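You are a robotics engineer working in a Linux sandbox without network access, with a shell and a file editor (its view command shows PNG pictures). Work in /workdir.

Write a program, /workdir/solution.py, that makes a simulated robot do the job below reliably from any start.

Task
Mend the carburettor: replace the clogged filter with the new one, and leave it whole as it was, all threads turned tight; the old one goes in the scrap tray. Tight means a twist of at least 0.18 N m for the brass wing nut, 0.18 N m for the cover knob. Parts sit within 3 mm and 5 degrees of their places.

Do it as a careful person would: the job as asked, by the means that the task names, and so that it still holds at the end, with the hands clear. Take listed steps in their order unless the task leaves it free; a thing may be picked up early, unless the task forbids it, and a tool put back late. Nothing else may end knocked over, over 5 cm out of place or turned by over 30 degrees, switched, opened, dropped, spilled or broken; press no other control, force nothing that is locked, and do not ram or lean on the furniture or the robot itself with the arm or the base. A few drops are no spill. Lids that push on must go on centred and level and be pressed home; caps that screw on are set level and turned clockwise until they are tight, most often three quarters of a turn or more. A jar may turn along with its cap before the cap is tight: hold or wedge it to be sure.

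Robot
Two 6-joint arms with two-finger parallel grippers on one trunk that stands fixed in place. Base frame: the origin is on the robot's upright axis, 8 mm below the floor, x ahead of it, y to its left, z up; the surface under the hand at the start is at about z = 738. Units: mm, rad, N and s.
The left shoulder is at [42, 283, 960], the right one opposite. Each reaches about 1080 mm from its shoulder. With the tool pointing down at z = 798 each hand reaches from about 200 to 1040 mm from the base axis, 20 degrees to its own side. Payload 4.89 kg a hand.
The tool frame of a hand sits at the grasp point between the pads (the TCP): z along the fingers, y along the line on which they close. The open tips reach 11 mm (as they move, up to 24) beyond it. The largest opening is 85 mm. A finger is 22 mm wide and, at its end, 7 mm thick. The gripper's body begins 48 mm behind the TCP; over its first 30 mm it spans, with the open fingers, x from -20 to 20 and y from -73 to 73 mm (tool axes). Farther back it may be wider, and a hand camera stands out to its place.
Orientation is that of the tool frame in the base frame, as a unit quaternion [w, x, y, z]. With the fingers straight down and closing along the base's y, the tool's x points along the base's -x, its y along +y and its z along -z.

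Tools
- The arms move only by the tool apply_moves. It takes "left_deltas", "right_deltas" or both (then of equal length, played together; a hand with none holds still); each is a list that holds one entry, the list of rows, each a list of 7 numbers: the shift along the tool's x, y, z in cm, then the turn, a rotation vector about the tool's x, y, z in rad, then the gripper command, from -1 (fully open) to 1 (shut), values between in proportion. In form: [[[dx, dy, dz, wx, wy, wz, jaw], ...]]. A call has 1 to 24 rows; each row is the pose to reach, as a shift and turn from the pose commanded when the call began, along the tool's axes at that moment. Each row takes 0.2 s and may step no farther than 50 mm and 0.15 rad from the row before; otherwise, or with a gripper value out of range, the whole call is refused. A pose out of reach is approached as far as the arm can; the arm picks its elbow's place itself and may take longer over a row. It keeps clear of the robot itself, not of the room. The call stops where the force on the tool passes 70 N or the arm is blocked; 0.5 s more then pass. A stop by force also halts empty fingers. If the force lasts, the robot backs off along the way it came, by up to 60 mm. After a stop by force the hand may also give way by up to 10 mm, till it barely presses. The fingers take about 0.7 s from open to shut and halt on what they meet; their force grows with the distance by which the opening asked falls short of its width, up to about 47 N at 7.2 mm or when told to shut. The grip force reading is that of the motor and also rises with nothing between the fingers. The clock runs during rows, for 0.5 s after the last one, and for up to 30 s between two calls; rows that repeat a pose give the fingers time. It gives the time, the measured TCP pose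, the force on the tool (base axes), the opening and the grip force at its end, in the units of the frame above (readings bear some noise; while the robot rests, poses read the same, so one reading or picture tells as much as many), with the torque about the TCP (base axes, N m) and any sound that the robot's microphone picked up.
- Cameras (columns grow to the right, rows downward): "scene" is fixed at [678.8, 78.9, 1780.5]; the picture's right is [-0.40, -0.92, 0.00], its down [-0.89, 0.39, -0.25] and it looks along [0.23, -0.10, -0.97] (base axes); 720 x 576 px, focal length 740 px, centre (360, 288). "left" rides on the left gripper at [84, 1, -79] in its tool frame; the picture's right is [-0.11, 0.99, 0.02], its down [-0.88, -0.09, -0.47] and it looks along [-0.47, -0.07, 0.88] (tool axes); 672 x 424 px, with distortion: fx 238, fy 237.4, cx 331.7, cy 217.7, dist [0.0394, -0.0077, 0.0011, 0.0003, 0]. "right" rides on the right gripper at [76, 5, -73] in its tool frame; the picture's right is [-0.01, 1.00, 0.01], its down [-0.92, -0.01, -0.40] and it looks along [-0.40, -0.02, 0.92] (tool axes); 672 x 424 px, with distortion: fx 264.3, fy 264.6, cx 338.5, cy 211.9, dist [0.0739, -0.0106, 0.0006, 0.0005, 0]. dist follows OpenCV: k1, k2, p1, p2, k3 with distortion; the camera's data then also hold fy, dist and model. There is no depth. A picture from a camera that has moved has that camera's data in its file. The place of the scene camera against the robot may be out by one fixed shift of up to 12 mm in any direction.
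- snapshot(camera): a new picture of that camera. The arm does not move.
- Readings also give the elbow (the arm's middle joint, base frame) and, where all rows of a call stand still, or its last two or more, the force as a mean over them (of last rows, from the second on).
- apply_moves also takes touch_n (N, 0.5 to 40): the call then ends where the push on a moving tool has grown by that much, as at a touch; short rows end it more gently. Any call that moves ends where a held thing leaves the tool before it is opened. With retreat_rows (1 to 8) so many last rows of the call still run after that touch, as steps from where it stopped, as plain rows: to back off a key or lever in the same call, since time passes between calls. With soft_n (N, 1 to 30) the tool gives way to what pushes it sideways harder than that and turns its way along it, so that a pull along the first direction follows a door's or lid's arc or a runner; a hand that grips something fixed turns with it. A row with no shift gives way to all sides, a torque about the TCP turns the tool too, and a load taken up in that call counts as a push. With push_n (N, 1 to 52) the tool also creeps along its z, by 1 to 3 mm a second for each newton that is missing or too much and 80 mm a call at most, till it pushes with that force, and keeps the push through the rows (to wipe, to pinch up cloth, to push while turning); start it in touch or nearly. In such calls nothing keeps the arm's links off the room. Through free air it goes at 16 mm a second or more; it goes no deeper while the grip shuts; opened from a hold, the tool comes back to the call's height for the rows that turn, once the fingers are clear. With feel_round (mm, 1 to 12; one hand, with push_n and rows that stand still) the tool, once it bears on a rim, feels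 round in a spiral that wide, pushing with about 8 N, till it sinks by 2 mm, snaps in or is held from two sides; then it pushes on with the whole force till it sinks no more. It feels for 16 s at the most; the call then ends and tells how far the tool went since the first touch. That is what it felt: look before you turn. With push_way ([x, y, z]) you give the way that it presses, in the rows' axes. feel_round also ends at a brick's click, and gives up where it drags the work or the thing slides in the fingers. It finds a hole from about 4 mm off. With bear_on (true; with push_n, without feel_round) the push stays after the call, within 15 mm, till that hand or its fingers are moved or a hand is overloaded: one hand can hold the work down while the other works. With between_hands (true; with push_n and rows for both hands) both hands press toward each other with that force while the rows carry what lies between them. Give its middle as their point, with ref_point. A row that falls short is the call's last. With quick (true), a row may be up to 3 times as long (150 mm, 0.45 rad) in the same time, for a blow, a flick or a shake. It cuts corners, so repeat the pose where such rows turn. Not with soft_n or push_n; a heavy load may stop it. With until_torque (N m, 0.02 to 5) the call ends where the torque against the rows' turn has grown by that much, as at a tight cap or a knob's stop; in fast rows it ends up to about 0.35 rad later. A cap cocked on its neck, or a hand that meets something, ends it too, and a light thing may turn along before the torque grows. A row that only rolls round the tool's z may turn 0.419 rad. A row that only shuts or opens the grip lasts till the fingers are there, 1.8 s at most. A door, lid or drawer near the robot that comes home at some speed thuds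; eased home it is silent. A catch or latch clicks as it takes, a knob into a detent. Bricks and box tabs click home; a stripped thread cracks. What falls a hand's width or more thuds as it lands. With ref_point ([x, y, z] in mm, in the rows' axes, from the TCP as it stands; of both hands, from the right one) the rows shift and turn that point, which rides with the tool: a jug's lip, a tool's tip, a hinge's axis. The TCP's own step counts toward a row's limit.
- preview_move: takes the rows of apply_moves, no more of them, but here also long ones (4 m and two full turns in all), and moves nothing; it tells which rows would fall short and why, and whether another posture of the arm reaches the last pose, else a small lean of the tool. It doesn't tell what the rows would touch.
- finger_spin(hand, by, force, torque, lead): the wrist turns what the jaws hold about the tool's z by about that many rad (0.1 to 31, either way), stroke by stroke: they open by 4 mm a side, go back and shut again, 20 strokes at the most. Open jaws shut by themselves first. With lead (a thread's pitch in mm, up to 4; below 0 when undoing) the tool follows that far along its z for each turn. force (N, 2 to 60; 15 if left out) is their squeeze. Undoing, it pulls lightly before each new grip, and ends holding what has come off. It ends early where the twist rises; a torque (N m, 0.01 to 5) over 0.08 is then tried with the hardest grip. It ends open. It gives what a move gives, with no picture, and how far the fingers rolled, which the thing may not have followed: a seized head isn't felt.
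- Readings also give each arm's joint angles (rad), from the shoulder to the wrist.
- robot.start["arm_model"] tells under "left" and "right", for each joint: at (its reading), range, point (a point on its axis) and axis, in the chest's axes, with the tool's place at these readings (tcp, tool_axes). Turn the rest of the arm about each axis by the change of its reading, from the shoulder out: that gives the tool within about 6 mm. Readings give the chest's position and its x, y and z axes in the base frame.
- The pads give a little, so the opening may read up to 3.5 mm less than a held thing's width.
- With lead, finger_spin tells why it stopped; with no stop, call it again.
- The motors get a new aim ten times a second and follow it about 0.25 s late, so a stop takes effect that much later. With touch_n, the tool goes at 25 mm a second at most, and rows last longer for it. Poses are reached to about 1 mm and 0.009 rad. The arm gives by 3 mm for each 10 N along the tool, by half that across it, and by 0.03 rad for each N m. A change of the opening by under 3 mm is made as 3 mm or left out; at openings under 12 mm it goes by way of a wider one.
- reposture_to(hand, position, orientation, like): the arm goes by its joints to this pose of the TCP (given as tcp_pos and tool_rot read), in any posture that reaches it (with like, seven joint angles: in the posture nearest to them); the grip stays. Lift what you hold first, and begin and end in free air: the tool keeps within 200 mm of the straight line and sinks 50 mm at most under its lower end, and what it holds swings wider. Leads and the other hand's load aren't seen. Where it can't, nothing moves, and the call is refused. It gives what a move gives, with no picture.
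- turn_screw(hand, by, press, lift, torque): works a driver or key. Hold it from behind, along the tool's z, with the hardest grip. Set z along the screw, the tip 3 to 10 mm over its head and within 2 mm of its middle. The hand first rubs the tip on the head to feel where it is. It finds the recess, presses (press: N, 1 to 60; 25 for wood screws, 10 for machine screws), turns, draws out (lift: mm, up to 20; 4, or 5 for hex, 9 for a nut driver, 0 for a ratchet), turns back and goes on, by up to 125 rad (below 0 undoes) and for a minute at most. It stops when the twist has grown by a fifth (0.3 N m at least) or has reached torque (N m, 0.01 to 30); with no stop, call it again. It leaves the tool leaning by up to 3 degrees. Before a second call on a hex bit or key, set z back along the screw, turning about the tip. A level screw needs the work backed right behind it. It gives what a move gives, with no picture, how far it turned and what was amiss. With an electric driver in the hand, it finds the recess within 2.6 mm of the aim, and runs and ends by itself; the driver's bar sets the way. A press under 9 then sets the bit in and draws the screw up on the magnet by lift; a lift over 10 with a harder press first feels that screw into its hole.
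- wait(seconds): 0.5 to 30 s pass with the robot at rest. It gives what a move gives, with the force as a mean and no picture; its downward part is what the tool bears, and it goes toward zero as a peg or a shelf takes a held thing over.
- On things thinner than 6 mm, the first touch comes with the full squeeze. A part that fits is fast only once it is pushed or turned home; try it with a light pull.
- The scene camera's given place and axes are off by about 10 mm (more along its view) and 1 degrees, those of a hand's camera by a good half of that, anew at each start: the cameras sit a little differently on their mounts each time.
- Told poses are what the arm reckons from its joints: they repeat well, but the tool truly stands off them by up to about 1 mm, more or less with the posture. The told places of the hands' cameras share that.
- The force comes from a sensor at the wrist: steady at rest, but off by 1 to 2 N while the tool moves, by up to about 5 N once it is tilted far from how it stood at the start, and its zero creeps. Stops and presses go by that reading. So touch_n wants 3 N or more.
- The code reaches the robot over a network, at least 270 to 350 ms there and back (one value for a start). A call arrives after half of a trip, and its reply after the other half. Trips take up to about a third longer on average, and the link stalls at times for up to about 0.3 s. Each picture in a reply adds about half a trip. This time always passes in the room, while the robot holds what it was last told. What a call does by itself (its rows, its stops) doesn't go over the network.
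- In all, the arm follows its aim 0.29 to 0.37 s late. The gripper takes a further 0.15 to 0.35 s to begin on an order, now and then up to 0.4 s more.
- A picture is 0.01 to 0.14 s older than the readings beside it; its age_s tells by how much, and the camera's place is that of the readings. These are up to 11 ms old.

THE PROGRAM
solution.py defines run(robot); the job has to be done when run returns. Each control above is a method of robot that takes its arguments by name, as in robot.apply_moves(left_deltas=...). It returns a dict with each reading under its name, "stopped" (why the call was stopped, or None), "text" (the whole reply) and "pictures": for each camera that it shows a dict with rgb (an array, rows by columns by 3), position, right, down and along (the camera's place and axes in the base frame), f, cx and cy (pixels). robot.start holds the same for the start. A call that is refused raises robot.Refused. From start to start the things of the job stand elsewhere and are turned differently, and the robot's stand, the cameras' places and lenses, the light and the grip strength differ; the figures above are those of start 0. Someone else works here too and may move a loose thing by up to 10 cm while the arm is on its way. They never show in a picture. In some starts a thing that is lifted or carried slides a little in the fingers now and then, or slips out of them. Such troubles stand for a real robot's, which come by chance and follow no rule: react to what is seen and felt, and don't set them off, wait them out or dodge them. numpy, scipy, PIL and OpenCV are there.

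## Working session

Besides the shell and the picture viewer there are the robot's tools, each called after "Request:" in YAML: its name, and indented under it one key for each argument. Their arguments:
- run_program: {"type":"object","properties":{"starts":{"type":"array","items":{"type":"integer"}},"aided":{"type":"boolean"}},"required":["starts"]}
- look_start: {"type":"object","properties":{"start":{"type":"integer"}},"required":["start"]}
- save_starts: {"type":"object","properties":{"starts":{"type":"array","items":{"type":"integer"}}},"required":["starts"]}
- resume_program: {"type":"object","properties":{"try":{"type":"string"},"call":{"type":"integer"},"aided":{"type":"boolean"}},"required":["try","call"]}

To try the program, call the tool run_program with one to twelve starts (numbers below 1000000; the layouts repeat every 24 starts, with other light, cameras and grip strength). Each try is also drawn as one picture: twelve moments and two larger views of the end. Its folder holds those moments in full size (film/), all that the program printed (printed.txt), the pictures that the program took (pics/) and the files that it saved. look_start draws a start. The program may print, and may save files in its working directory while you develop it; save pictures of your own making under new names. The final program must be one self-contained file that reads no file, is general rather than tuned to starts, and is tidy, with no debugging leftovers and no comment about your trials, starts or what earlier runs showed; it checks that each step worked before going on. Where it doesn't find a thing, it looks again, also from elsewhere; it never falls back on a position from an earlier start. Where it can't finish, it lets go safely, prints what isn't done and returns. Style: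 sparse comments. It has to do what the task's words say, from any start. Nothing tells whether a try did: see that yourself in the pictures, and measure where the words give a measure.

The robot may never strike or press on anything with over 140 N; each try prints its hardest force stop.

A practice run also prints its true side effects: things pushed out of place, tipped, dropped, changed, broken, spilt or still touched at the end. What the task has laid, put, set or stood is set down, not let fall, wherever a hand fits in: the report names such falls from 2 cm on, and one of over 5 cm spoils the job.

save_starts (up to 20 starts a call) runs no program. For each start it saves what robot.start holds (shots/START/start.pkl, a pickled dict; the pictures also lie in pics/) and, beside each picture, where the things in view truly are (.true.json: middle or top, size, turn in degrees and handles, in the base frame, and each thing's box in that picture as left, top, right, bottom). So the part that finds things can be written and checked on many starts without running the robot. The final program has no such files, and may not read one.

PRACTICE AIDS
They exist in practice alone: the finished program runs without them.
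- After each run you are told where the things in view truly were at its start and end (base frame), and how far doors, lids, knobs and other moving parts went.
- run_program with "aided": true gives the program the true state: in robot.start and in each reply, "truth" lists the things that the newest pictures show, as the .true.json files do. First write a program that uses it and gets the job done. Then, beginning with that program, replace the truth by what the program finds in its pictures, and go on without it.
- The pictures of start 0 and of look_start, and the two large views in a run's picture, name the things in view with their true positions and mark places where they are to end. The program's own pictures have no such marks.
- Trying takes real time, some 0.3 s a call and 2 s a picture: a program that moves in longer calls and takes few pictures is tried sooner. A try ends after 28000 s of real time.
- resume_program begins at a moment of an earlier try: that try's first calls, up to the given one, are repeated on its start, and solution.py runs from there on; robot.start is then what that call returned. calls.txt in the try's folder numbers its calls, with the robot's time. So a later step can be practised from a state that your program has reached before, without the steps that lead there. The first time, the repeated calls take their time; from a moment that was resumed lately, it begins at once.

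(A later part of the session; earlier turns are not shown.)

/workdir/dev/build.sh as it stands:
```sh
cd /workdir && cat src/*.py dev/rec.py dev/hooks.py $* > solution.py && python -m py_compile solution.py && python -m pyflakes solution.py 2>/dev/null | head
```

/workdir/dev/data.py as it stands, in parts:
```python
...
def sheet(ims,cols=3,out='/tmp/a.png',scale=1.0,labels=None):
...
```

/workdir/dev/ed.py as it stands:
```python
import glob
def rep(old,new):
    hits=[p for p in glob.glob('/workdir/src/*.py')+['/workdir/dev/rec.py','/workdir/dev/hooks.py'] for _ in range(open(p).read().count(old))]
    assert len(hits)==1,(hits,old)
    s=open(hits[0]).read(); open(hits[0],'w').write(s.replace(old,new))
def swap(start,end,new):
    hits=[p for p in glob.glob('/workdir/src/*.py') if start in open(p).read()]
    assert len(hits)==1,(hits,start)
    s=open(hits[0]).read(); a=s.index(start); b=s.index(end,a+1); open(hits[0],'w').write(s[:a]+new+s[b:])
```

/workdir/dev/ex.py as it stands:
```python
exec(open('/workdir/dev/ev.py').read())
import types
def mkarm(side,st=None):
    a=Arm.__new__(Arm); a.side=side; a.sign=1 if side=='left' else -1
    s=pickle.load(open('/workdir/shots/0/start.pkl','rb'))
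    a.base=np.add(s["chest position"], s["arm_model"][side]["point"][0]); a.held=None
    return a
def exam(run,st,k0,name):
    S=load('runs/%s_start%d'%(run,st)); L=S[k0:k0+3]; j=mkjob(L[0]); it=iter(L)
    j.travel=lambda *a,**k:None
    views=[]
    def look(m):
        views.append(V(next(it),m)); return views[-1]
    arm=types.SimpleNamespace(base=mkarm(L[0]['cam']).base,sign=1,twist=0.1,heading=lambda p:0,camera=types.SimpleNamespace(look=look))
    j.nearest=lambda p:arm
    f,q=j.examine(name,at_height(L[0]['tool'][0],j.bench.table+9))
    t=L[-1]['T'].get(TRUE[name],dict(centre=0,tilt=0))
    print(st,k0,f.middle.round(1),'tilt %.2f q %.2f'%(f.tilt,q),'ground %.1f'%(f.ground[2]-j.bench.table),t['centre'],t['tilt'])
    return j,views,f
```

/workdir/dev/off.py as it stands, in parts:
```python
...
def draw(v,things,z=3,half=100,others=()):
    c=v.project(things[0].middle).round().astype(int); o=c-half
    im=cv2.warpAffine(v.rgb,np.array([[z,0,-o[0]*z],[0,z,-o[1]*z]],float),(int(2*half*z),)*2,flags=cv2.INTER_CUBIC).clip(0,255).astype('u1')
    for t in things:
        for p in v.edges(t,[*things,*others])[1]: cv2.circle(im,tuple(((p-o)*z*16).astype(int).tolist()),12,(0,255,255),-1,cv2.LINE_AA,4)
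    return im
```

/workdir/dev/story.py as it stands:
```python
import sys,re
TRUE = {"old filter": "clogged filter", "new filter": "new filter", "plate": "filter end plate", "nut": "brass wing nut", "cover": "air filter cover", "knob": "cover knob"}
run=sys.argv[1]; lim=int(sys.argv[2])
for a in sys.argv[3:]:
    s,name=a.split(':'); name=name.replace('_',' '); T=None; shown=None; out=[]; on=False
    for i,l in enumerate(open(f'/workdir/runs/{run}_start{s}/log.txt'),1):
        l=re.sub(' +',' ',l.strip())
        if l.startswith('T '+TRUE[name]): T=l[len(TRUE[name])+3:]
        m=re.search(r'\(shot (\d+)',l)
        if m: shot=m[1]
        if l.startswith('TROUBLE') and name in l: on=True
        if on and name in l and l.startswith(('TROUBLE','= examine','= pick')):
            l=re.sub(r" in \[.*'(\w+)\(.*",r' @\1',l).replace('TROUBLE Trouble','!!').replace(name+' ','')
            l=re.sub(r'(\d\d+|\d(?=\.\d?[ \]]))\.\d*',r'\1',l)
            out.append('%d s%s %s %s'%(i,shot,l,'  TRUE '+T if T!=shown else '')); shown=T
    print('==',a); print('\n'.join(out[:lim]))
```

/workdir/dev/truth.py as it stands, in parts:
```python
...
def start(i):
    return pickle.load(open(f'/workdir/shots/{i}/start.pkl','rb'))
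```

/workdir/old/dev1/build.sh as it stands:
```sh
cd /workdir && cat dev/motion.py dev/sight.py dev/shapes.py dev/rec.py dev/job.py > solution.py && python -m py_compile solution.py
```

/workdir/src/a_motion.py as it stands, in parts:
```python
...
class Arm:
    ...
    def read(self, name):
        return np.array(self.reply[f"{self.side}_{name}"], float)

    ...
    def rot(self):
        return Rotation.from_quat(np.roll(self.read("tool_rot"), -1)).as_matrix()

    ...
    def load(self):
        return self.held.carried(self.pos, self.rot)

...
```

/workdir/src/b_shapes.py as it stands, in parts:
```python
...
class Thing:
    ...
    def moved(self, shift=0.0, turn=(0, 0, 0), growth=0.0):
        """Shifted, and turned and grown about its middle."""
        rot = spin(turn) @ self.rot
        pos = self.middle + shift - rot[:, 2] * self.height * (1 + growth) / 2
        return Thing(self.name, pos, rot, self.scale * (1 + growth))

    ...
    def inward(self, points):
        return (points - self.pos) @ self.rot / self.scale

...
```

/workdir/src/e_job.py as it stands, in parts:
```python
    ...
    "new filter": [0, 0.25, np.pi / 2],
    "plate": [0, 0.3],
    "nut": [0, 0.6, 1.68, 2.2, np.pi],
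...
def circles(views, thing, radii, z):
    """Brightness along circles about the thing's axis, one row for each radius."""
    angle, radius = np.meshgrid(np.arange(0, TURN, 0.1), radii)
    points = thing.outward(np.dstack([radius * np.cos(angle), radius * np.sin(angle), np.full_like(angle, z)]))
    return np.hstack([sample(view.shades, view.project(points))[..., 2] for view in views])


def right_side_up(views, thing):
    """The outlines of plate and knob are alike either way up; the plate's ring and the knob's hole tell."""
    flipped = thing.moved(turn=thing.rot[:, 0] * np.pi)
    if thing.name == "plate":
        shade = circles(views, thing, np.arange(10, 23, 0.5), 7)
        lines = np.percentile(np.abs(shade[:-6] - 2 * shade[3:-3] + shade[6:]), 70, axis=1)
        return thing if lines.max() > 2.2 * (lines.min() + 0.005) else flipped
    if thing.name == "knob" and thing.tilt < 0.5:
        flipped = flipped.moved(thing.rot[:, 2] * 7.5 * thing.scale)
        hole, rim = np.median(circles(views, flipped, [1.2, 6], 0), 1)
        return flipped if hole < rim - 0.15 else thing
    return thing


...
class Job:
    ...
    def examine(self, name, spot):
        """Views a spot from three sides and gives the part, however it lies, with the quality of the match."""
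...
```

```bash
cd /workdir; python dev/sum.py 032; python dev/story.py 032 14 212:plate 212:old_filter 214:cover 214:plate 215:cover 215:nut 217:plate 221:plate
```

```text
032_start209 fil(-1,0,t0,z0) pla(0,0,t0,z0) nut(0,0,t0,z1) cov(0,-1,t0,z0) kno(0,0,t0,z1) carb(1,1,y0) covyaw 0 tw [(11, 0.43, 0.48), (7, 0.45, 0.48)] holds 4 low 10 tr 0
032_start211 fil(1,0,t0,z0) pla(1,-1,t0,z-1) nut(0,0,t0,z0) cov(0,0,t0,z0) kno(0,0,t0,z-1) carb(-1,-2,y-1) covyaw 0 tw [(13, 0.42, 0.57), (6, 0.46, 0.48)] holds 4 low 10 tr 0
032_start212 tw [] holds 2 low 5 tr 11
032_start213 fil(0,1,t0,z0) pla(0,0,t0,z1) nut(0,0,t0,z0) cov(0,0,t0,z0) kno(0,0,t0,z1) carb(0,0,y0) covyaw -1 tw [(11, 0.5, 0.52), (7, 0.45, 0.51)] holds 4 low 13 tr 0
032_start214 fil(0,0,t0,z0) pla(0,0,t0,z-1) nut(0,0,t0,z0) cov(0,-1,t0,z0) kno(0,0,t0,z-1) carb(-1,1,y1) covyaw 8 tw [(12, 0.37, 0.42), (7, 0.39, 0.49)] holds 4 low 11 tr 2
032_start215 fil(-1,1,t0,z-1) pla(0,0,t0,z0) nut(0,0,t0,z0) cov(0,0,t0,z-1) kno(0,0,t0,z1) carb(1,1,y0) covyaw -1 tw [(16, 0.48, 0.55), (8, 0.45, 0.55)] holds 4 low 9 tr 2
032_start216 fil(0,0,t0,z0) pla(1,-1,t0,z0) nut(0,0,t0,z0) cov(0,0,t0,z0) kno(0,0,t0,z0) carb(2,-2,y-1) covyaw 0 tw [(14, 0.43, 0.49), (7, 0.4, 0.49)] holds 4 low 12 tr 0
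032_start217 fil(-1,0,t0,z0) pla(0,0,t0,z0) nut(0,0,t0,z0) cov(0,-1,t0,z0) kno(0,0,t0,z0) carb(0,0,y0) covyaw 5 tw [(15, 0.43, 0.45), (8, 0.38, 0.52)] holds 4 low 11 tr 1
032_start218 fil(0,1,t0,z0) pla(0,0,t0,z-1) nut(0,0,t0,z0) cov(0,1,t0,z0) kno(0,0,t0,z0) carb(1,0,y0) covyaw 0 tw [(11, 0.42, 0.42), (8, 0.45, 0.48)] holds 4 low 10 tr 0
032_start219 fil(0,0,t0,z0) pla(0,1,t0,z-1) nut(0,0,t0,z-1) cov(-1,0,t0,z0) kno(0,0,t0,z0) carb(0,0,y0) covyaw -1 tw [(12, 0.41, 0.47), (7, 0.49, 0.63)] holds 4 low 10 tr 0
032_start220 fil(0,0,t0,z0) pla(1,0,t0,z0) nut(0,0,t0,z0) cov(1,0,t0,z0) kno(0,0,t0,z0) carb(0,0,y0) covyaw -10 tw [(12, 0.41, 0.5), (4, 0.48, 0.49)] holds 4 low 10 tr 0
032_start221 fil(0,1,t0,z0) pla(0,0,t0,z-1) nut(0,0,t0,z0) cov(0,0,t0,z0) kno(0,0,t0,z0) carb(0,0,y0) covyaw 0 tw [(11, 0.38, 0.5), (10, 0.37, 0.48)] holds 4 low 10 tr 1
== 212:plate
358 s41 !! the slipped out of the fingers @park   TRUE [765, -142, 725] yaw -115 tilt 0 [721, 729]
403 s44 = examine([ 739 -173 884]) (<[ 765 -142 721] tilt 0.05 yaw -0.00> 0.80) 
435 s47 = examine([ 765 -142 725]) (<[ 765 -141 721] tilt 0.01 yaw 0.00> 0.78) 
676 s68 = pick([861 -9.02 863]) right 
680 s68 !! the slipped out of the fingers @put_on   TRUE [750, -72, 727] yaw 137 tilt 177 [721, 733]
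716 s71 = examine([ 764 -142 883]) (<[749 -69 729] tilt 3.08 yaw 0.00> 0.82)   TRUE [750, -69, 725] yaw 137 tilt 180 [721, 729]
753 s74 = examine([749 -69 725]) (<[749 -69 729] tilt 3.12 yaw 0.00> 0.79) 
770 s74 = pick(plate) right   TRUE [750, -70, 725] yaw 137 tilt 180 [721, 729]
829 s77 = examine([ 705 -227 749]) (<[ 702 -224 740] tilt 3.06 yaw -0.00> 0.33)   TRUE [704, -227, 750] yaw -162 tilt 90 [709, 791]
885 s83 = examine([882 201 776]) (<[859 181 728] tilt 3.10 yaw -0.00> 0.20) 
929 s86 = examine([ 720 -225 728]) (<[ 703 -227 745] tilt 2.84 yaw 0.00> 0.32) 
930 s86 !! the is not to be found @search 
968 s89 = examine([ 705 -227 749]) (<[ 700 -224 739] tilt 3.04 yaw -0.00> 0.34) 
1024 s95 = examine([903 192 740]) (<[969 136 728] tilt 2.97 yaw 0.00> 0.23) 
== 212:old_filter
479 s52 !! the slipped out of the fingers @scrap   TRUE [937, -288, 750] yaw -128 tilt 0 [725, 775]
522 s55 = examine([ 914 -264 904]) (<[ 936 -288 724] tilt 0.01 yaw 0.00> 0.74) 
== 214:cover
236 s33 !! the slipped out of the fingers @park   TRUE [637, 55, 777] yaw 53 tilt 148 [719, 835]
300 s36 = examine([699 171 801]) (<[632 30 809] tilt 3.11 yaw -3.14> 0.51)   TRUE [633, 32, 770] yaw 40 tilt 180 [732, 809]
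345 s39 = examine([632 32 771]) (<[632 31 809 ] tilt 3.14 yaw 3.14> 0.49) 
1058 s96 = examine([632 31 770]) (<[632 31 808] tilt 3.14 yaw 3.14> 0.51) 
1073 s96 = pick(cover) left 
1135 s99 = examine([660 146 773]) (<[677 181 768] tilt 1.56 yaw -2.05> 0.56)   TRUE [661, 147, 769] yaw -25 tilt 90 [725, 813]
1149 s99 = pick(cover) left   TRUE [661, 148, 768] yaw -24 tilt 90 [723, 812]
1211 s102 = examine([698 169 769]) (<[697 168 732] tilt 0.00 yaw 0.00> 0.62)   TRUE [698, 169, 770] yaw -102 tilt 0 [732, 809]
1228 s104 = pick([880 230 866]) left 
== 214:plate
710 s71 !! the is not where it was @locate   TRUE [643, 348, 736] yaw -103 tilt 0 [732, 740]
756 s74 = examine([665 265 735 ]) (<[640 356 732 ] tilt 0.05 yaw 0.00> 0.82)   TRUE [641, 357, 736] yaw -103 tilt 0 [732, 740]
798 s77 = examine([640 356 735]) (<[640 356 732] tilt 0.06 yaw -0.00> 0.77) 
818 s79 = pick([880 230 866]) left 
== 215:cover
221 s32 !! the slipped out of the fingers @lower   TRUE [800, -45, 758] yaw -66 tilt 0 [721, 796]
287 s35 = examine([792 -32 768]) (<[800 -44 721] tilt 0.00 yaw 0.00> 0.72) 
975 s84 = pick([870 160 852]) left   TRUE [800, -44, 758] yaw -66 tilt 0 [721, 796]
== 215:nut
673 s68 !! the is not where it was @locate   TRUE [693, 152, 728] yaw -102 tilt 0 [721, 736]
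788 s71 = examine([693 152 724 ]) (<[693 152 721] tilt 0.02 yaw 1.37> 0.78) 
813 s73 = pick([870 160 852]) left   TRUE [694, 152, 728] yaw -102 tilt 0 [721, 736]
== 217:plate
585 s65 !! the is not where it was @locate   TRUE [695, -53, 741] yaw -70 tilt 0 [737, 745]
630 s68 = examine([735 -96 741]) (<[695 -53 738] tilt 0.06 yaw -0.52> 0.85) 
667 s71 = examine([695 -53 742 ]) (<[695 -53 738] tilt 0.05 yaw 0.00> 0.83) 
689 s73 = pick([836 160 870]) left   TRUE [696, -53, 741] yaw -70 tilt 0 [737, 745]
== 221:plate
559 s61 !! the is not where it was @locate   TRUE [690, 39, 730] yaw -107 tilt 0 [725, 734]
604 s64 = examine([678 -11 730]) (<[689 39 728 ] tilt 0.03 yaw 0.00> 0.68) 
643 s67 = examine([690 39 732]) (<[689 38 727] tilt 0.06 yaw 0.00> 0.75) 
663 s69 = pick([836 134 878]) left 
```

View /workdir/runs/032_start212/film.png

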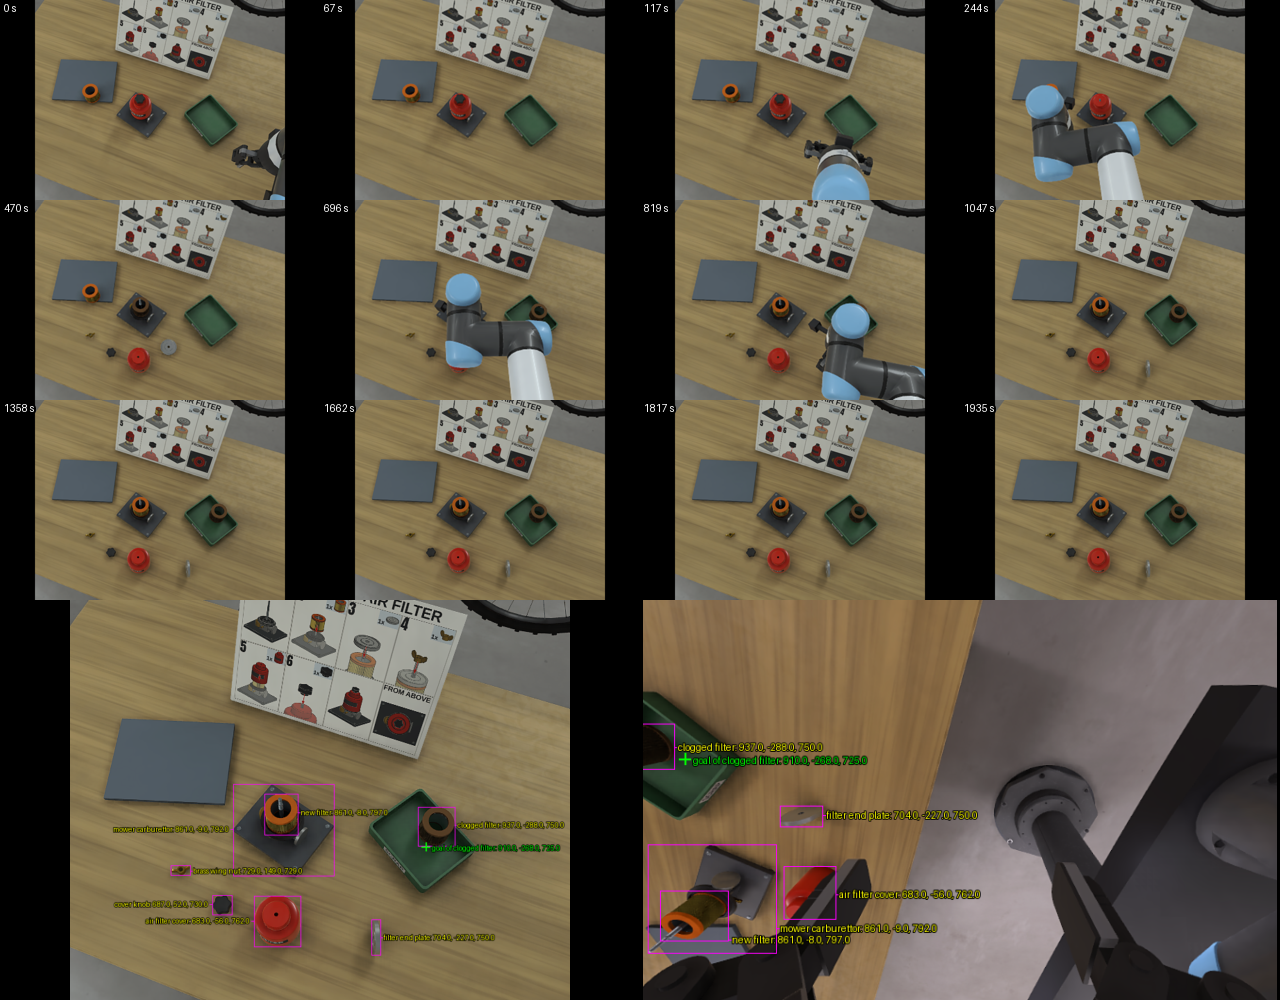

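```bash
cd /workdir && sed -n 755,800p runs/032_start212/log.txt | cut -c1-220; python - <<'EOF'
exec(open('dev/ed.py').read())
rep('''    "plate": [0, 0.3],''','''    "plate": [0, 0.3, np.pi / 2],''')
EOF
python - <<'EOF'
exec(open('/workdir/dev/ex.py').read())
S=load('runs/032_start212'); print([(k,s['stack'][-1]) for k,s in enumerate(S) if 72<k<90])
j,views,f=exam('032',212,75,'plate')
sheet([draw(v,[f],z=3,half=100) for v in views]+[draw(v,[f.moved(growth=-0.99)],z=3,half=100) for v in views],3)
print(f.rot[:,2],[f.inward(v.eye).round() for v in views])
EOF
```

```text
>> put_on(plate)
>>> fetch(plate [861.42  -9.02 863.96])
>>>> pick(plate)
>>>>> approach(right plate None)
   #352 t696 r  n1 [  0.     0.   -39.58   0.     0.     0.    -1.  ]  p [749.8, -69.4, 898.6] q6 2.098 F [0.1, -0.7, 0.3] M [0.08, 0.05, -0.02] g 85.3 0.0 
   #353 t699 r  n12 [ 0.   0.   0.   0.   0.  -4.8 -1. ]  p [749.5, -69.2, 898.7] q6 -2.7 F [0.5, -0.4, 0.0] M [0.05, 0.08, -0.01] g 85.3 0.0 
   #354 t701 r  n5 [ 1.02  0.11  0.   -0.   -0.5  -0.   -0.81]  p [750.6, -69.5, 899.5] q6 -2.801 F [1.0, -0.2, 1.5] M [-0.05, 0.07, -0.04] g 77.3 0.0 
   #355 t703 r  n3 [ 54.8    0.   100.31   0.     0.     0.    -0.81]  p [750.5, -69.5, 784.5] q6 -2.801 F [0.2, -0.2, 0.7] M [-0.05, 0.01, -0.03] g 77.3 0.0 
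= locate(right plate) <plate [749.4 -69.3 729.6] tilt 3.14 yaw 0.00>
   #356 t705 r  n1 [18.22  0.   33.35  0.    0.    0.   -0.81] {'touch_n': 6} p [750.4, -69.5, 747.0] q6 -2.801 F [0.8, -0.7, 1.1] M [0.0, 0.07, -0.05] g 77.3 0.0 
   #357 t707 r  n1 [ 1.18 -0.07  2.03  0.    0.    0.   -0.81]  p [750.5, -69.5, 744.4] q6 -2.801 F [0.7, -0.2, 1.0] M [-0.05, 0.07, -0.02] g 77.3 0.1 
= locate(right plate) <plate [749.4 -69.3 729.6] tilt 3.14 yaw 0.00>
= approach(right plate None) <plate [749.4 -69.3 729.6] tilt 3.14 yaw 0.00>
   #358 t708 r  n1 [ 0.    0.    0.    0.    0.    0.   -0.26]  p [750.5, -69.5, 744.5] q6 -2.801 F [0.47, -0.03, 1.32] M [-0.02, 0.04, -0.04] g 58.8 51.4 
      T filter end plate [750, -70, 725] yaw 137 tilt 180 [721, 729]
= pick(plate) right
>>>> park(right)
= parking((left right) 150) [ 705.   -228.    720.51]
   #359 t710 r  n4 [ -75.61    0.   -138.41    0.      0.      0.     -0.26]  p [750.5, -69.5, 902.4] q6 -2.801 F [0.3, -0.6, 0.6] M [0.0, 0.01, -0.07] g 58.8 51.5 
      T filter end plate [750, -70, 883] yaw 137 tilt 180 [879, 887]
      T air filter cover [683, -56, 762] yaw -109 tilt 0 [721, 802]
   #360 t712 r  n5 [-12.08 180.6    6.6    0.03   0.5    0.13  -0.26]  p [710.0, -246.1, 902.0] q6 -2.801 F [0.4, -0.5, 0.1] M [0.04, 0.09, -0.01] g 58.8 51.5 
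      T filter end plate [719, -249, 884] yaw 126 tilt 151 [861, 907]
   #361 t716 r  n11 [ 0.    0.    0.    0.    0.    4.12 -0.26]  p [710.8, -246.1, 901.8] q6 1.318 F [0.7, -0.5, 0.0] M [0.04, 0.12, -0.01] g 58.4 51.1 
      T filter end plate [708, -238, 883] yaw -111 tilt 153 [861, 906]
   #362 t719 r  n10 [ 0.    0.    0.   -0.    1.1  -0.   -0.26]  p [711.0, -245.8, 902.4] q6 0.648 F [-0.1, -1.5, -0.6] M [0.05, 0.17, -0.16] g 58.4 51.4 
      T filter end plate [705, -227, 902] yaw -163 tilt 90 [861, 943]
   #363 t721 r  n4 [-108.31    0.     55.13    0.      0.      0.     -0.26]  p [710.6, -246.0, 780.2] q6 0.646 F [0.7, -1.9, -1.1] M [0.12, 0.23, -0.07] g 58.4 51.2 
      T filter end plate [705, -227, 780] yaw -163 tilt 90 [739, 821]
   #364 t724 r  n12 [-35.43   0.    18.03   0.     0.     0.    -0.26] {'touch_n': 3.5} p [710.8, -245.9, 750.6] q6 0.646 F [0.7, -2.0, 1.0] M [0.09, 0.23, -0.08] g 58.4 50.6 ["stopped in row 11 (right hand): the force o
      T filter end plate [705, -227, 750] yaw -163 tilt 90 [709, 791]
= lower(right 720.51) 0.12
   #365 t725 r  n1 [ 0.    0.    0.    0.    0.    0.   -0.81]  p [710.8, -245.9, 750.6] q6 0.646 F [0.41, -1.84, 0.07] M [0.05, 0.19, -0.14] g 77.3 0.0 
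      T filter end plate [704, -227, 750] yaw -162 tilt 90 [709, 791]
   #366 t727 r  n1 [ 35.65   0.   -18.14   0.     0.     0.    -0.81]  p [710.7, -245.8, 790.6] q6 0.648 F [0.5, -1.2, -0.2] M [0.08, 0.24, -0.07] g 77.3 0.1 
>>>>> search(plate)
>>>>>> examine(plate [ 705.07 -227.79  749.91])
   #367 t728 r  n3 [ 96.57   0.   -49.15   0.     0.     0.    -0.81]  p [710.4, -246.3, 898.9] q6 0.648 F [0.1, -1.2, -0.2] M [0.07, 0.21, -0.14] g 77.3 0.1 
   #368 t731 r  n10 [ 0.    0.    0.    0.   -1.1   0.   -0.81]  p [710.6, -245.8, 899.4] q6 1.323 F [0.9, -1.1, -0.1] M [0.13, 0.14, 0.0] g 77.3 0.2 
   #369 t733 r  n2 [ 0.    0.    0.    0.    0.    0.78 -0.81]  p [710.7, -245.9, 899.0] q6 2.101 F [0.1, -0.5, 0.6] M [0.05, 0.03, -0.01] g 77.3 0.0 
   #370 t735 r  n1 [ 13.77 -13.35   0.     0.     0.    -0.03  -1.  ]  p [705.3, -228.2, 899.0] q6 2.101 F [0.5, -0.8, 0.1] M [0.09, 0.08, -0.01] g 85.3 0.1 
   #371 t736 r  n2 [ 0.    0.   68.44  0.    0.    0.   -1.  ]  p [705.1, -227.4, 830.8] q6 2.101 F [1.0, -0.4, 1.1] M [0.04, 0.16, 0.01] g 85.3 0.1 
   #372 snap right search(plate) examine(plate [ 705.07 -227.79  749.91]) (shot 75)
   #373 t738 r  n2 [  0.     0.   -68.44   0.     0.     0.    -1.  ]  p [704.7, -227.7, 898.5] q6 2.101 F [0.8, -0.3, 0.5] M [0.02, 0.14, -0.03] g 85.3 0.1 
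   #374 t740 r  n6 [ 0.   0.   0.  -0.  -0.  -2.1 -1. ]  p [704.8, -227.6, 899.0] q6 0.002 F [0.5, -0.4, 0.2] M [0.04, 0.09, -0.03] g 85.3 0.0 
   #375 t742 r  n1 [ 0.  0.  0.  0.  0.  0. -1.]  p [704.8, -227.7, 899.0] q6 0.003 F [0.7, -0.2, 0.2] M [0.0, 0.12, -0.03] g 85.3 0.0 
[(73, 'examine(plate [749.47 -69.19 725.42])'), (74, 'examine(plate [749.47 -69.19 725.42])'), (75, 'examine(plate [ 705.07 -227.79  749.91])'), (76, 'examine(plate [ 705.07 -227.79  749.91])'), (77, 'examine(plate [ 705.07 -227.79  749.91])'), (78, 'survey(0)'), (79, 'survey(0)'), (80, 'survey(0)'), (81, 'examine(plate [882.   201.   776.51])'), (82, 'examine(plate [882.   201.   776.51])'), (83, 'examine(plate [882.   201.   776.51])'), (84, 'examine(plate [ 720.   -225.    728.51])'), (85, 'examine(plate [ 720.   -225.    728.51])'), (86, 'examine(plate [ 720.   -225.    728.51])'), (87, 'examine(plate [ 705.07 -227.79  749.91])'), (88, 'examine(plate [ 705.07 -227.79  749.91])'), (89, 'examine(plate [ 705.07 -227.79  749.91])')]
212 75 [ 703.8 -226.8  750.5] tilt 1.56 q 0.70 ground 0.5 [704.0, -227.0, 750.0] 90
[ 0.3  -0.95  0.01] [array([-162.,   61.,  -48.]), array([-162.,  -77.,  -17.]), array([-161.,   20.,   86.])]
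```

View /tmp/a.png

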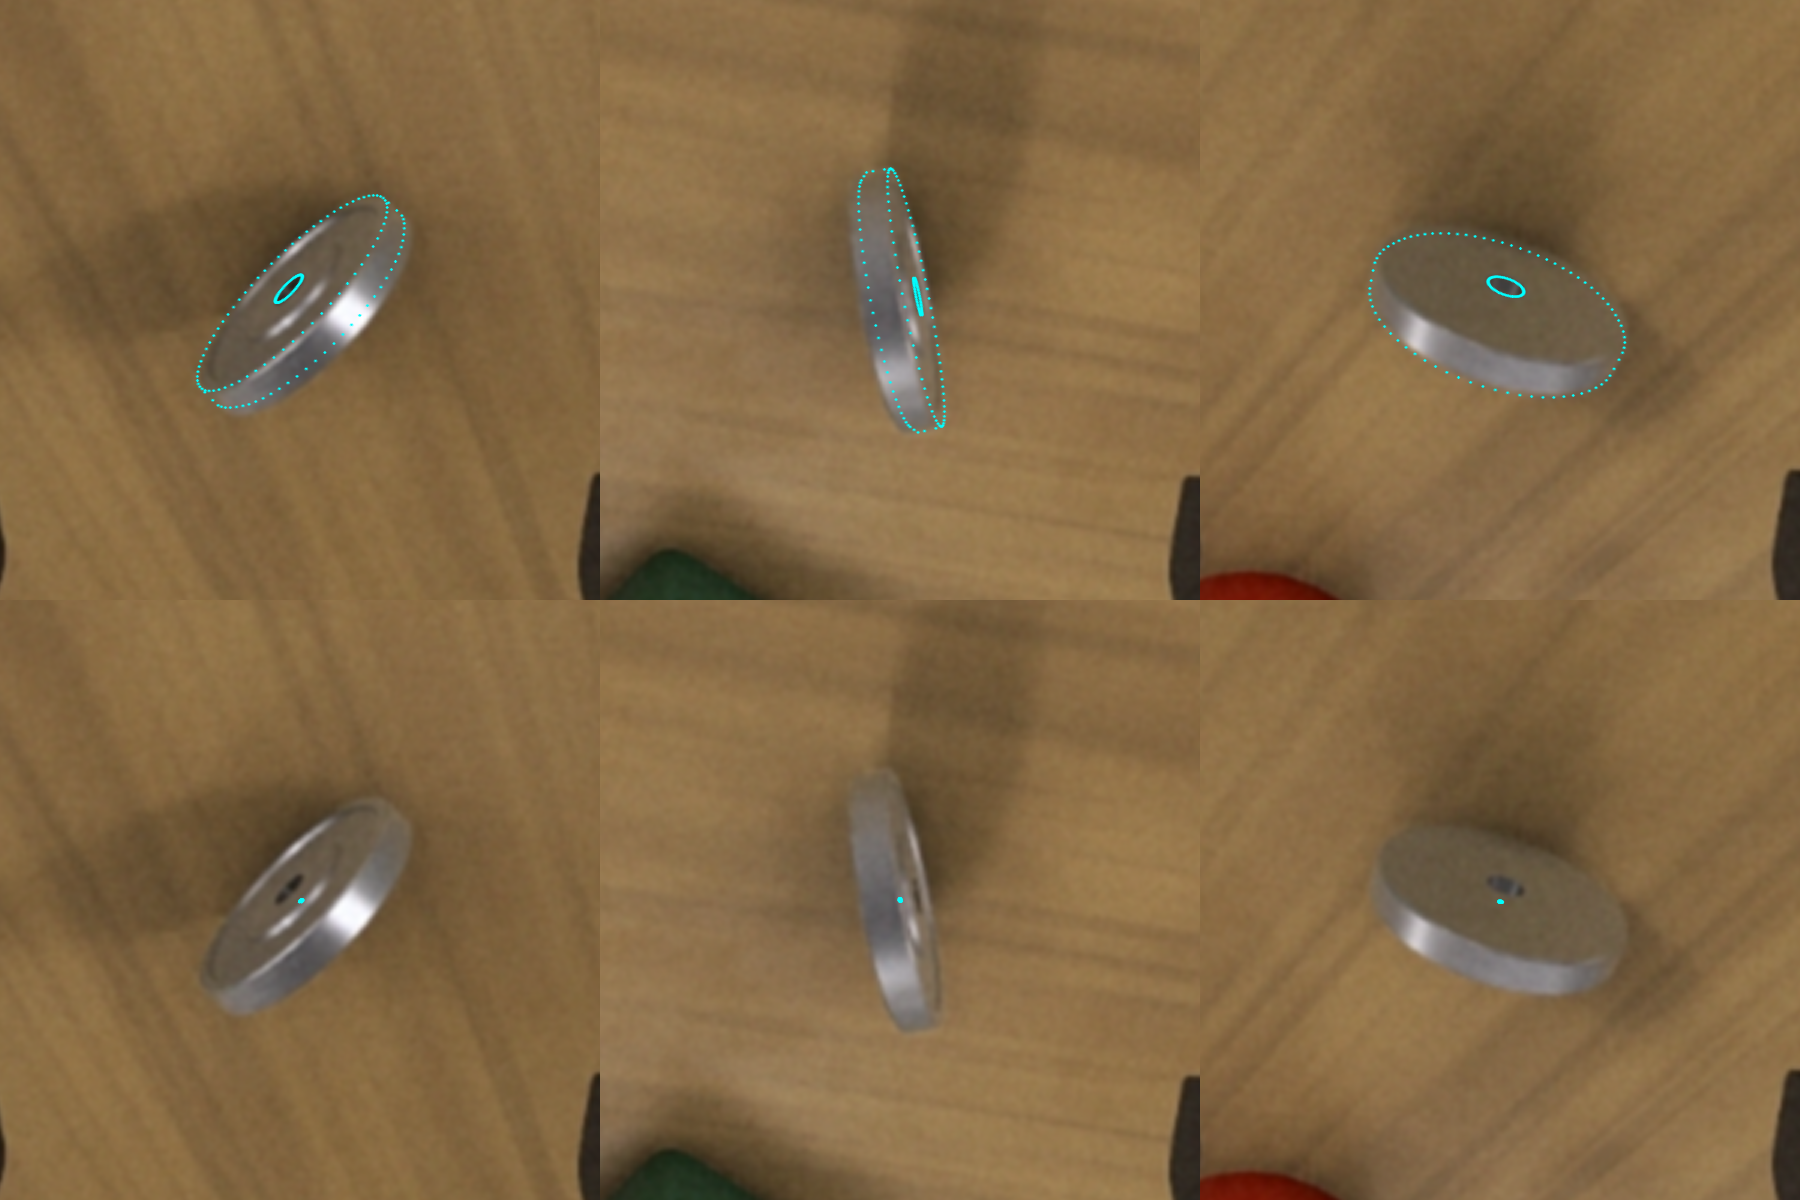

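```bash
cd /workdir && python - <<'EOF'
exec(open('dev/ed.py').read())
rep('''    if thing.name == "plate":
        shade = circles(''','''    if thing.name == "plate" and thing.tilt > 1:
        return max(thing, flipped, key=lambda face: circles(
            [max(views, key=lambda view: face.inward(view.eye)[2])], face, np.arange(10, 24), 8).std())
    if thing.name == "plate":
        shade = circles(''')
EOF
python - <<'EOF'
exec(open('/workdir/dev/ex.py').read())
S=load('runs/032_start212'); 
K=[k for k,s in enumerate(S) if k>74 and s['stack'][-1].startswith('examine(plate [ 7') and S[k-1]['stack'][-1]!=s['stack'][-1]]
for k in K[:5]:
    j,views,f=exam('032',212,k,'plate'); print(f.rot[:,2],[circles([max(views, key=lambda view: face.inward(view.eye)[2])], face, np.arange(10, 24), 8).std() for face in (f,f.moved(turn=f.rot[:,0]*np.pi))])
EOF
cat dev/hooks.py dev/rec.py dev/drops.py
```

```text
import traceback
def brief(x):
    if isinstance(x, Thing): return '<%s %s tilt %.2f yaw %.2f>' % (x.name, x.pos.round(1), x.tilt, x.yaw)
    if isinstance(x, Arm): return x.side
    if isinstance(x, View): return 'v%d' % getattr(x, 'shot', -1)
    if isinstance(x, (tuple, list)): return '(' + ' '.join(brief(y) for y in x[:8]) + ')'
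    if isinstance(x, (float, np.floating)): return '%.2f' % x
    return str(x).replace('\n', ' ')
STACK = []
def hook(owner, name, enter=False, args=True):
    f = owner[name] if isinstance(owner, dict) else getattr(owner, name)
    def g(*a, **k):
        text = name + (brief(a[1:]) if args else '')
        if enter: log('>' * (len(STACK) + 1), text)
        STACK.append(text)
        try: r = f(*a, **k)
        except Exception as e:
            if not hasattr(e, 'told'): e.told = 1; log('TROUBLE', type(e).__name__, e, 'in', STACK)
            raise
        finally: STACK.pop()
        if r is not None: log('=', text, brief(r))
        return r
    g.__name__ = name
    owner.__setitem__(name, g) if isinstance(owner, dict) else setattr(owner, name, g)
for n in 'draw_out fetch get_bearings take_off scrap put_back search examine pick park put_on unscrew screw_on tighten free_hands calibrate survey approach inspect'.split(): hook(Job, n, True)
for n in 'feel lower glimpses match locate track'.split(): hook(Job, n)
for n in 'tray_moved tray_place parking steadying'.split(): hook(Bench, n)
_refine, _fit, _look = refine, fit, Camera.look
def refine(*a, **k):
    r = _refine(*a, **k)
    if not STACK[-1].startswith('match'): log('  refine', brief(r))
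    return r
def fit(*a, **k):
    r = _fit(*a, **k)
    if len(a[0]) > 4: log('  fit', brief(r[0]), brief(r[1].mean(0)), brief(r[1].mean(1)))
    return r
def look(s, margin=1.5, picture=None):
    s.robot.tag = ' '.join(STACK[-2:])
    v = _look(s, margin, picture)
    if picture is None:
        th = lambda t: t and dict(name=t.name, pos=t.pos, rot=t.rot, scale=t.scale); b = JOB.bench; v.shot = len(s.robot.shots) - 1
        s.robot.shots[-1].update(fix=s.fix.copy(), wood=s.wood, tool=s.arm and v.tool, held=s.arm and s.arm.held and th(s.arm.load), mounted=dict(b.mounted), base=th(b.base), loose={k: th(t) for k, t in b.loose.items()}, stack=list(STACK))
    return v
Camera.look = look
def run(robot):
    global JOB
    rec = Rec(robot); JOB = Job(rec)
    try: JOB.work()
    except Exception: print(traceback.format_exc()[-900:]); log(traceback.format_exc())
    finally:
        log('END cpu', time.process_time()); rec.snapshot(camera='scene'); rec.save()
import pickle, time
np.set_printoptions(suppress=True, precision=2, linewidth=200)
LOG = open('log.txt', 'w')
def log(*a): print(*a, file=LOG, flush=True)
class Rec:
    """Development wrapper: logs calls and stores what each picture was taken with."""
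    def __init__(s, robot):
        s.r = robot; s.start = robot.start; s.Refused = robot.Refused
        s.h = 'left'; s.last = robot.start; s.shots = []; s.tag = ''; s.n = 0; s.T = {}; s.shown = {}; s.news = []
        s.note(robot.start)
        for c in robot.start.get('pictures', {}): s.store(c, robot.start)
    def note(s, r):
        for t in r.get('truth', []):
            k = t['name'] + ('/top' if 'top' in t else ''); o = s.shown.get(k); s.T[k] = t
            if all(x in t for x in ('centre', 'yaw', 'tilt', 'foot_top_z')) and (o is None or np.abs(np.subtract(o['centre'], t['centre'])).max() > 0.5 or abs(o['tilt'] - t['tilt']) > 0.5 or abs(o['yaw'] - t['yaw']) > 1.5):
                s.shown[k] = t; s.news.append('      T %s %s yaw %d tilt %d %s' % (k, [int(v) for v in t['centre']], t['yaw'], t['tilt'], [int(v) for v in t['foot_top_z']]))
    def flush(s):
        for n in s.news: log(n)
        s.news = []
    def store(s, c, r):
        p = dict(r['pictures'][c]); p['png'] = cv2.imencode('.png', p.pop('rgb'))[1]
        s.shots.append(dict(n=s.n, cam=c, tag=s.tag, pic=p, truth=r.get('truth'), T=dict(s.T),
                            state={k: v for k, v in s.last.items() if k not in ('pictures', 'text', 'truth')}))
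    def snapshot(s, camera):
        r = s.r.snapshot(camera=camera); s.n += 1; s.note(r); s.store(camera, r)
        log('   #%d snap %s %s (shot %d)' % (s.n, camera, s.tag, len(s.shots) - 1)); s.flush()
        return r
    def __getattr__(s, name):
        f = getattr(s.r, name)
        def call(**kw):
            r = f(**kw); s.n += 1; s.last = r; s.note(r)
            h = s.h = 'left' if 'left_deltas' in kw else 'right' if 'right_deltas' in kw else s.h
            rows = kw.get(h + '_deltas', [[[0] * 7]])[0]
            extra = [x[:150] for x in r['text'].split('\n') if not x.startswith(('left_', 'right_', 'chest', 'clock', 'left joints', 'right joints'))]
            if 'clock' in r:
                log('   #%d t%.0f %s %s n%d' % (s.n, r['clock'], h[0], '' if name == 'apply_moves' else name, len(rows)), np.array(rows[-1]) * [10, 10, 10, 1, 1, 1, 1], {k: v for k, v in kw.items() if 'deltas' not in k} or '',
                  'p', r[h + '_tcp_pos'], 'q6', r[h + '_joint angles'][6], 'F', r.get(h + '_mean force', r[h + '_wrist_force']), 'M', r[h + '_moment'], 'g', r[h + '_finger_gap'], r[h + '_grasp_force'], extra or ''); s.flush()
            return r
        return call
    def save(s): pickle.dump(s.shots, open('shots.pkl', 'wb'))

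_carry = Job.carry; DROPPED = set(); RNG = []
def carry(s, arm, goal, above, *lean):
    if not RNG: RNG.append(np.random.default_rng(int(sum(s.robot.start['left_tcp_pos']) * 10)))
    rng = RNG[0]; name = arm.held.name; key = STACK[0]
    if name not in DROPPED and key not in DROPPED and (DROPPED.add(key) or rng.random() < (0.3 if 'take_off' in key else 0.45) * DROP.get(name, 1)):
        DROPPED.add(name); s.rise(arm)
        lean0 = arm.lean; share = rng.uniform(0, 0.85) if 'put_back' in key else rng.uniform(0.1, 0.9)
        pos = arm.aim + at_height(goal - arm.load.pos, 0) * share
        tip = rng.uniform(-0.6, 1.0) if rng.random() < 0.45 else lean0
        log('DROP', name, share, tip)
        arm.move(pos + 15 * UP, arm.heading(pos) + arm.twist, tip)
        arm.grip(gape(arm.width))
    return _carry(s, arm, goal, above, *lean)
Job.carry = carry
DROP = {'nut': 1.5, 'knob': 0.6, 'cover': 0.7}Traceback (most recent call last):
  File "<stdin>", line 3, in <module>
KeyError: 'stack'
```

```bash
cd /workdir && python - <<'EOF'
exec(open('/workdir/dev/ex.py').read())
S=load('runs/032_start212'); print(S[0]['state']['left_tcp_pos'])
K=[k for k,s in enumerate(S) if k>74 and 'stack' in s and s['stack'][-1].startswith('examine(plate [ 7') and S[k-1]['stack'][-1]!=s['stack'][-1]]
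for k in K[:5]:
    j,views,f=exam('032',212,k,'plate'); print(f.rot[:,2],[circles([max(views, key=lambda view: face.inward(view.eye)[2])], face, np.arange(10, 24), 8).std() for face in (f,f.moved(turn=f.rot[:,0]*np.pi))])
open('dev/nodrop.py','w').write('''
_carry2 = Job.carry
Job.carry = lambda s, *a: (_carry if np.abs(np.subtract(s.robot.start['left_tcp_pos'], %s)).max() < 0.3 else _carry2)(s, *a)
'''%S[0]['state']['left_tcp_pos'])
EOF
cat dev/evex.py; timeout 500 python dev/evex.py plate 028 029 032 | tail -50
```

```text
[525.0, 196.2, 1069.7]
212 75 [ 703.8 -226.8  750.5] tilt 1.58 q 0.70 ground 0.5 [704.0, -227.0, 750.0] 90
[-0.3   0.95 -0.01] [np.float32(0.113219485), np.float32(0.036609843)]
212 84 [ 704.1 -227.1  750.7] tilt 1.55 q 0.65 ground 0.7 [704.0, -227.0, 750.0] 90
[-0.3   0.95  0.02] [np.float32(0.12824212), np.float32(0.037853777)]
212 87 [ 703.9 -227.1  750.6] tilt 1.56 q 0.67 ground 0.7 [704.0, -227.0, 750.0] 90
[-0.3   0.95  0.01] [np.float32(0.11893816), np.float32(0.036407534)]
212 96 [ 703.6 -226.6  750. ] tilt 1.56 q 0.62 ground 0.1 [704.0, -227.0, 750.0] 90
[-0.29  0.96  0.01] [np.float32(0.13775443), np.float32(0.038599513)]
212 105 [ 704.2 -226.8  750.1] tilt 1.55 q 0.61 ground 0.2 [704.0, -227.0, 750.0] 90
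[-0.36  0.93  0.02] [np.float32(0.14086756), np.float32(0.03418702)]
exec(open('/workdir/dev/ex.py').read())
import re
name=sys.argv[1].replace('_',' '); seen=set()
for d in [x[:-10] for p in sys.argv[2:] for x in sorted(glob.glob('runs/%s_*/shots.pkl'%p))]:
    S=load(d); k=0
    while k<len(S):
        s=S[k]
        if s.get('stack') and s['stack'][-1].startswith('examine(%s'%name) and k+2<len(S):
            t=S[k+2]['T'].get(TRUE[name]); key=t and (d,*np.round(np.array(t['centre'])/15),round(t['tilt']/20))
            if t and key not in seen and apart(np.array(t['centre']),s['tool'][0])<60:
                seen.add(key); t0=time.time(); exam(d[5:8],int(d.split('start')[1]),k,name)
            k+=3
        else: k+=1
100 72 [659.4 131.8 740. ] tilt 3.09 q 0.83 ground -0.3 [659.0, 132.0, 740.0] 180
100 105 [691.9 179.6 740.4] tilt 0.04 q 0.83 ground -0.1 [692.0, 180.0, 740.0] 0
101 72 [751.3  67.4 738.7] tilt 0.28 q 0.84 ground 0.6 [751.0, 68.0, 738.0] 16
101 83 [673.8 -40.5 730.6] tilt 0.05 q 0.80 ground -0.7 [674.0, -40.0, 730.0] 0
104 59 [655.4 -47.2 743.6] tilt 3.12 q 0.76 ground 0.9 [656.0, -48.0, 744.0] 180
109 47 [688.2 -70.5 739.6] tilt 3.09 q 0.82 ground -0.1 [688.0, -70.0, 740.0] 180
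98 47 [684.6  70.8 731.3] tilt 0.03 q 0.78 ground -0.3 [685.0, 71.0, 730.0] 0
99 49 [780.3 -35.8 842.2] tilt 0.00 q 0.53 ground 104.1 [780.0, -36.0, 842.0] 0
99 73 [ 773.8 -146.9  739.3] tilt 0.01 q 0.86 ground 0.9 [774.0, -147.0, 739.0] 0
99 78 [ 759.7 -139.9  739.7] tilt 0.00 q 0.86 ground 1.4 [760.0, -140.0, 739.0] 0
100 66 [594.3  29.9 740.6] tilt 0.02 q 0.79 ground -0.0 [594.0, 30.0, 740.0] 0
100 71 [735.2  33.6 740.2] tilt 0.11 q 0.81 ground -2.7 [735.0, 34.0, 740.0] 0
102 61 [767.6 -65.8 727.1] tilt 0.07 q 0.78 ground -1.1 [768.0, -66.0, 727.0] 0
113 79 [644.7 196.5 730.2] tilt 0.07 q 0.75 ground -0.7 [644.0, 196.0, 729.0] 0
98 81 [ 774.6 -113.4  731.7] tilt 0.08 q 0.75 ground -0.8 [775.0, -113.0, 730.0] 0
212 42 [ 765.1 -142.4  725.2] tilt 0.05 q 0.80 ground -0.7 [765.0, -142.0, 725.0] 0
212 72 [749.4 -69.3 725.5] tilt 3.12 q 0.79 ground 0.7 [750.0, -69.0, 725.0] 180
212 75 [ 703.8 -226.8  750.5] tilt 1.58 q 0.70 ground 0.5 [704.0, -227.0, 750.0] 90
214 75 [640.2 356.6 736.4] tilt 0.07 q 0.79 ground -0.4 [641.0, 357.0, 736.0] 0
217 69 [695.2 -53.3 742. ] tilt 0.05 q 0.83 ground -0.4 [695.0, -53.0, 741.0] 0
221 62 [690.   39.  732.3] tilt 0.03 q 0.68 ground 0.1 [690.0, 39.0, 730.0] 0
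```

```bash
cd /workdir && sh dev/build.sh dev/drops.py dev/nodrop.py && wc -l solution.py
```

```text
1596 solution.py
```

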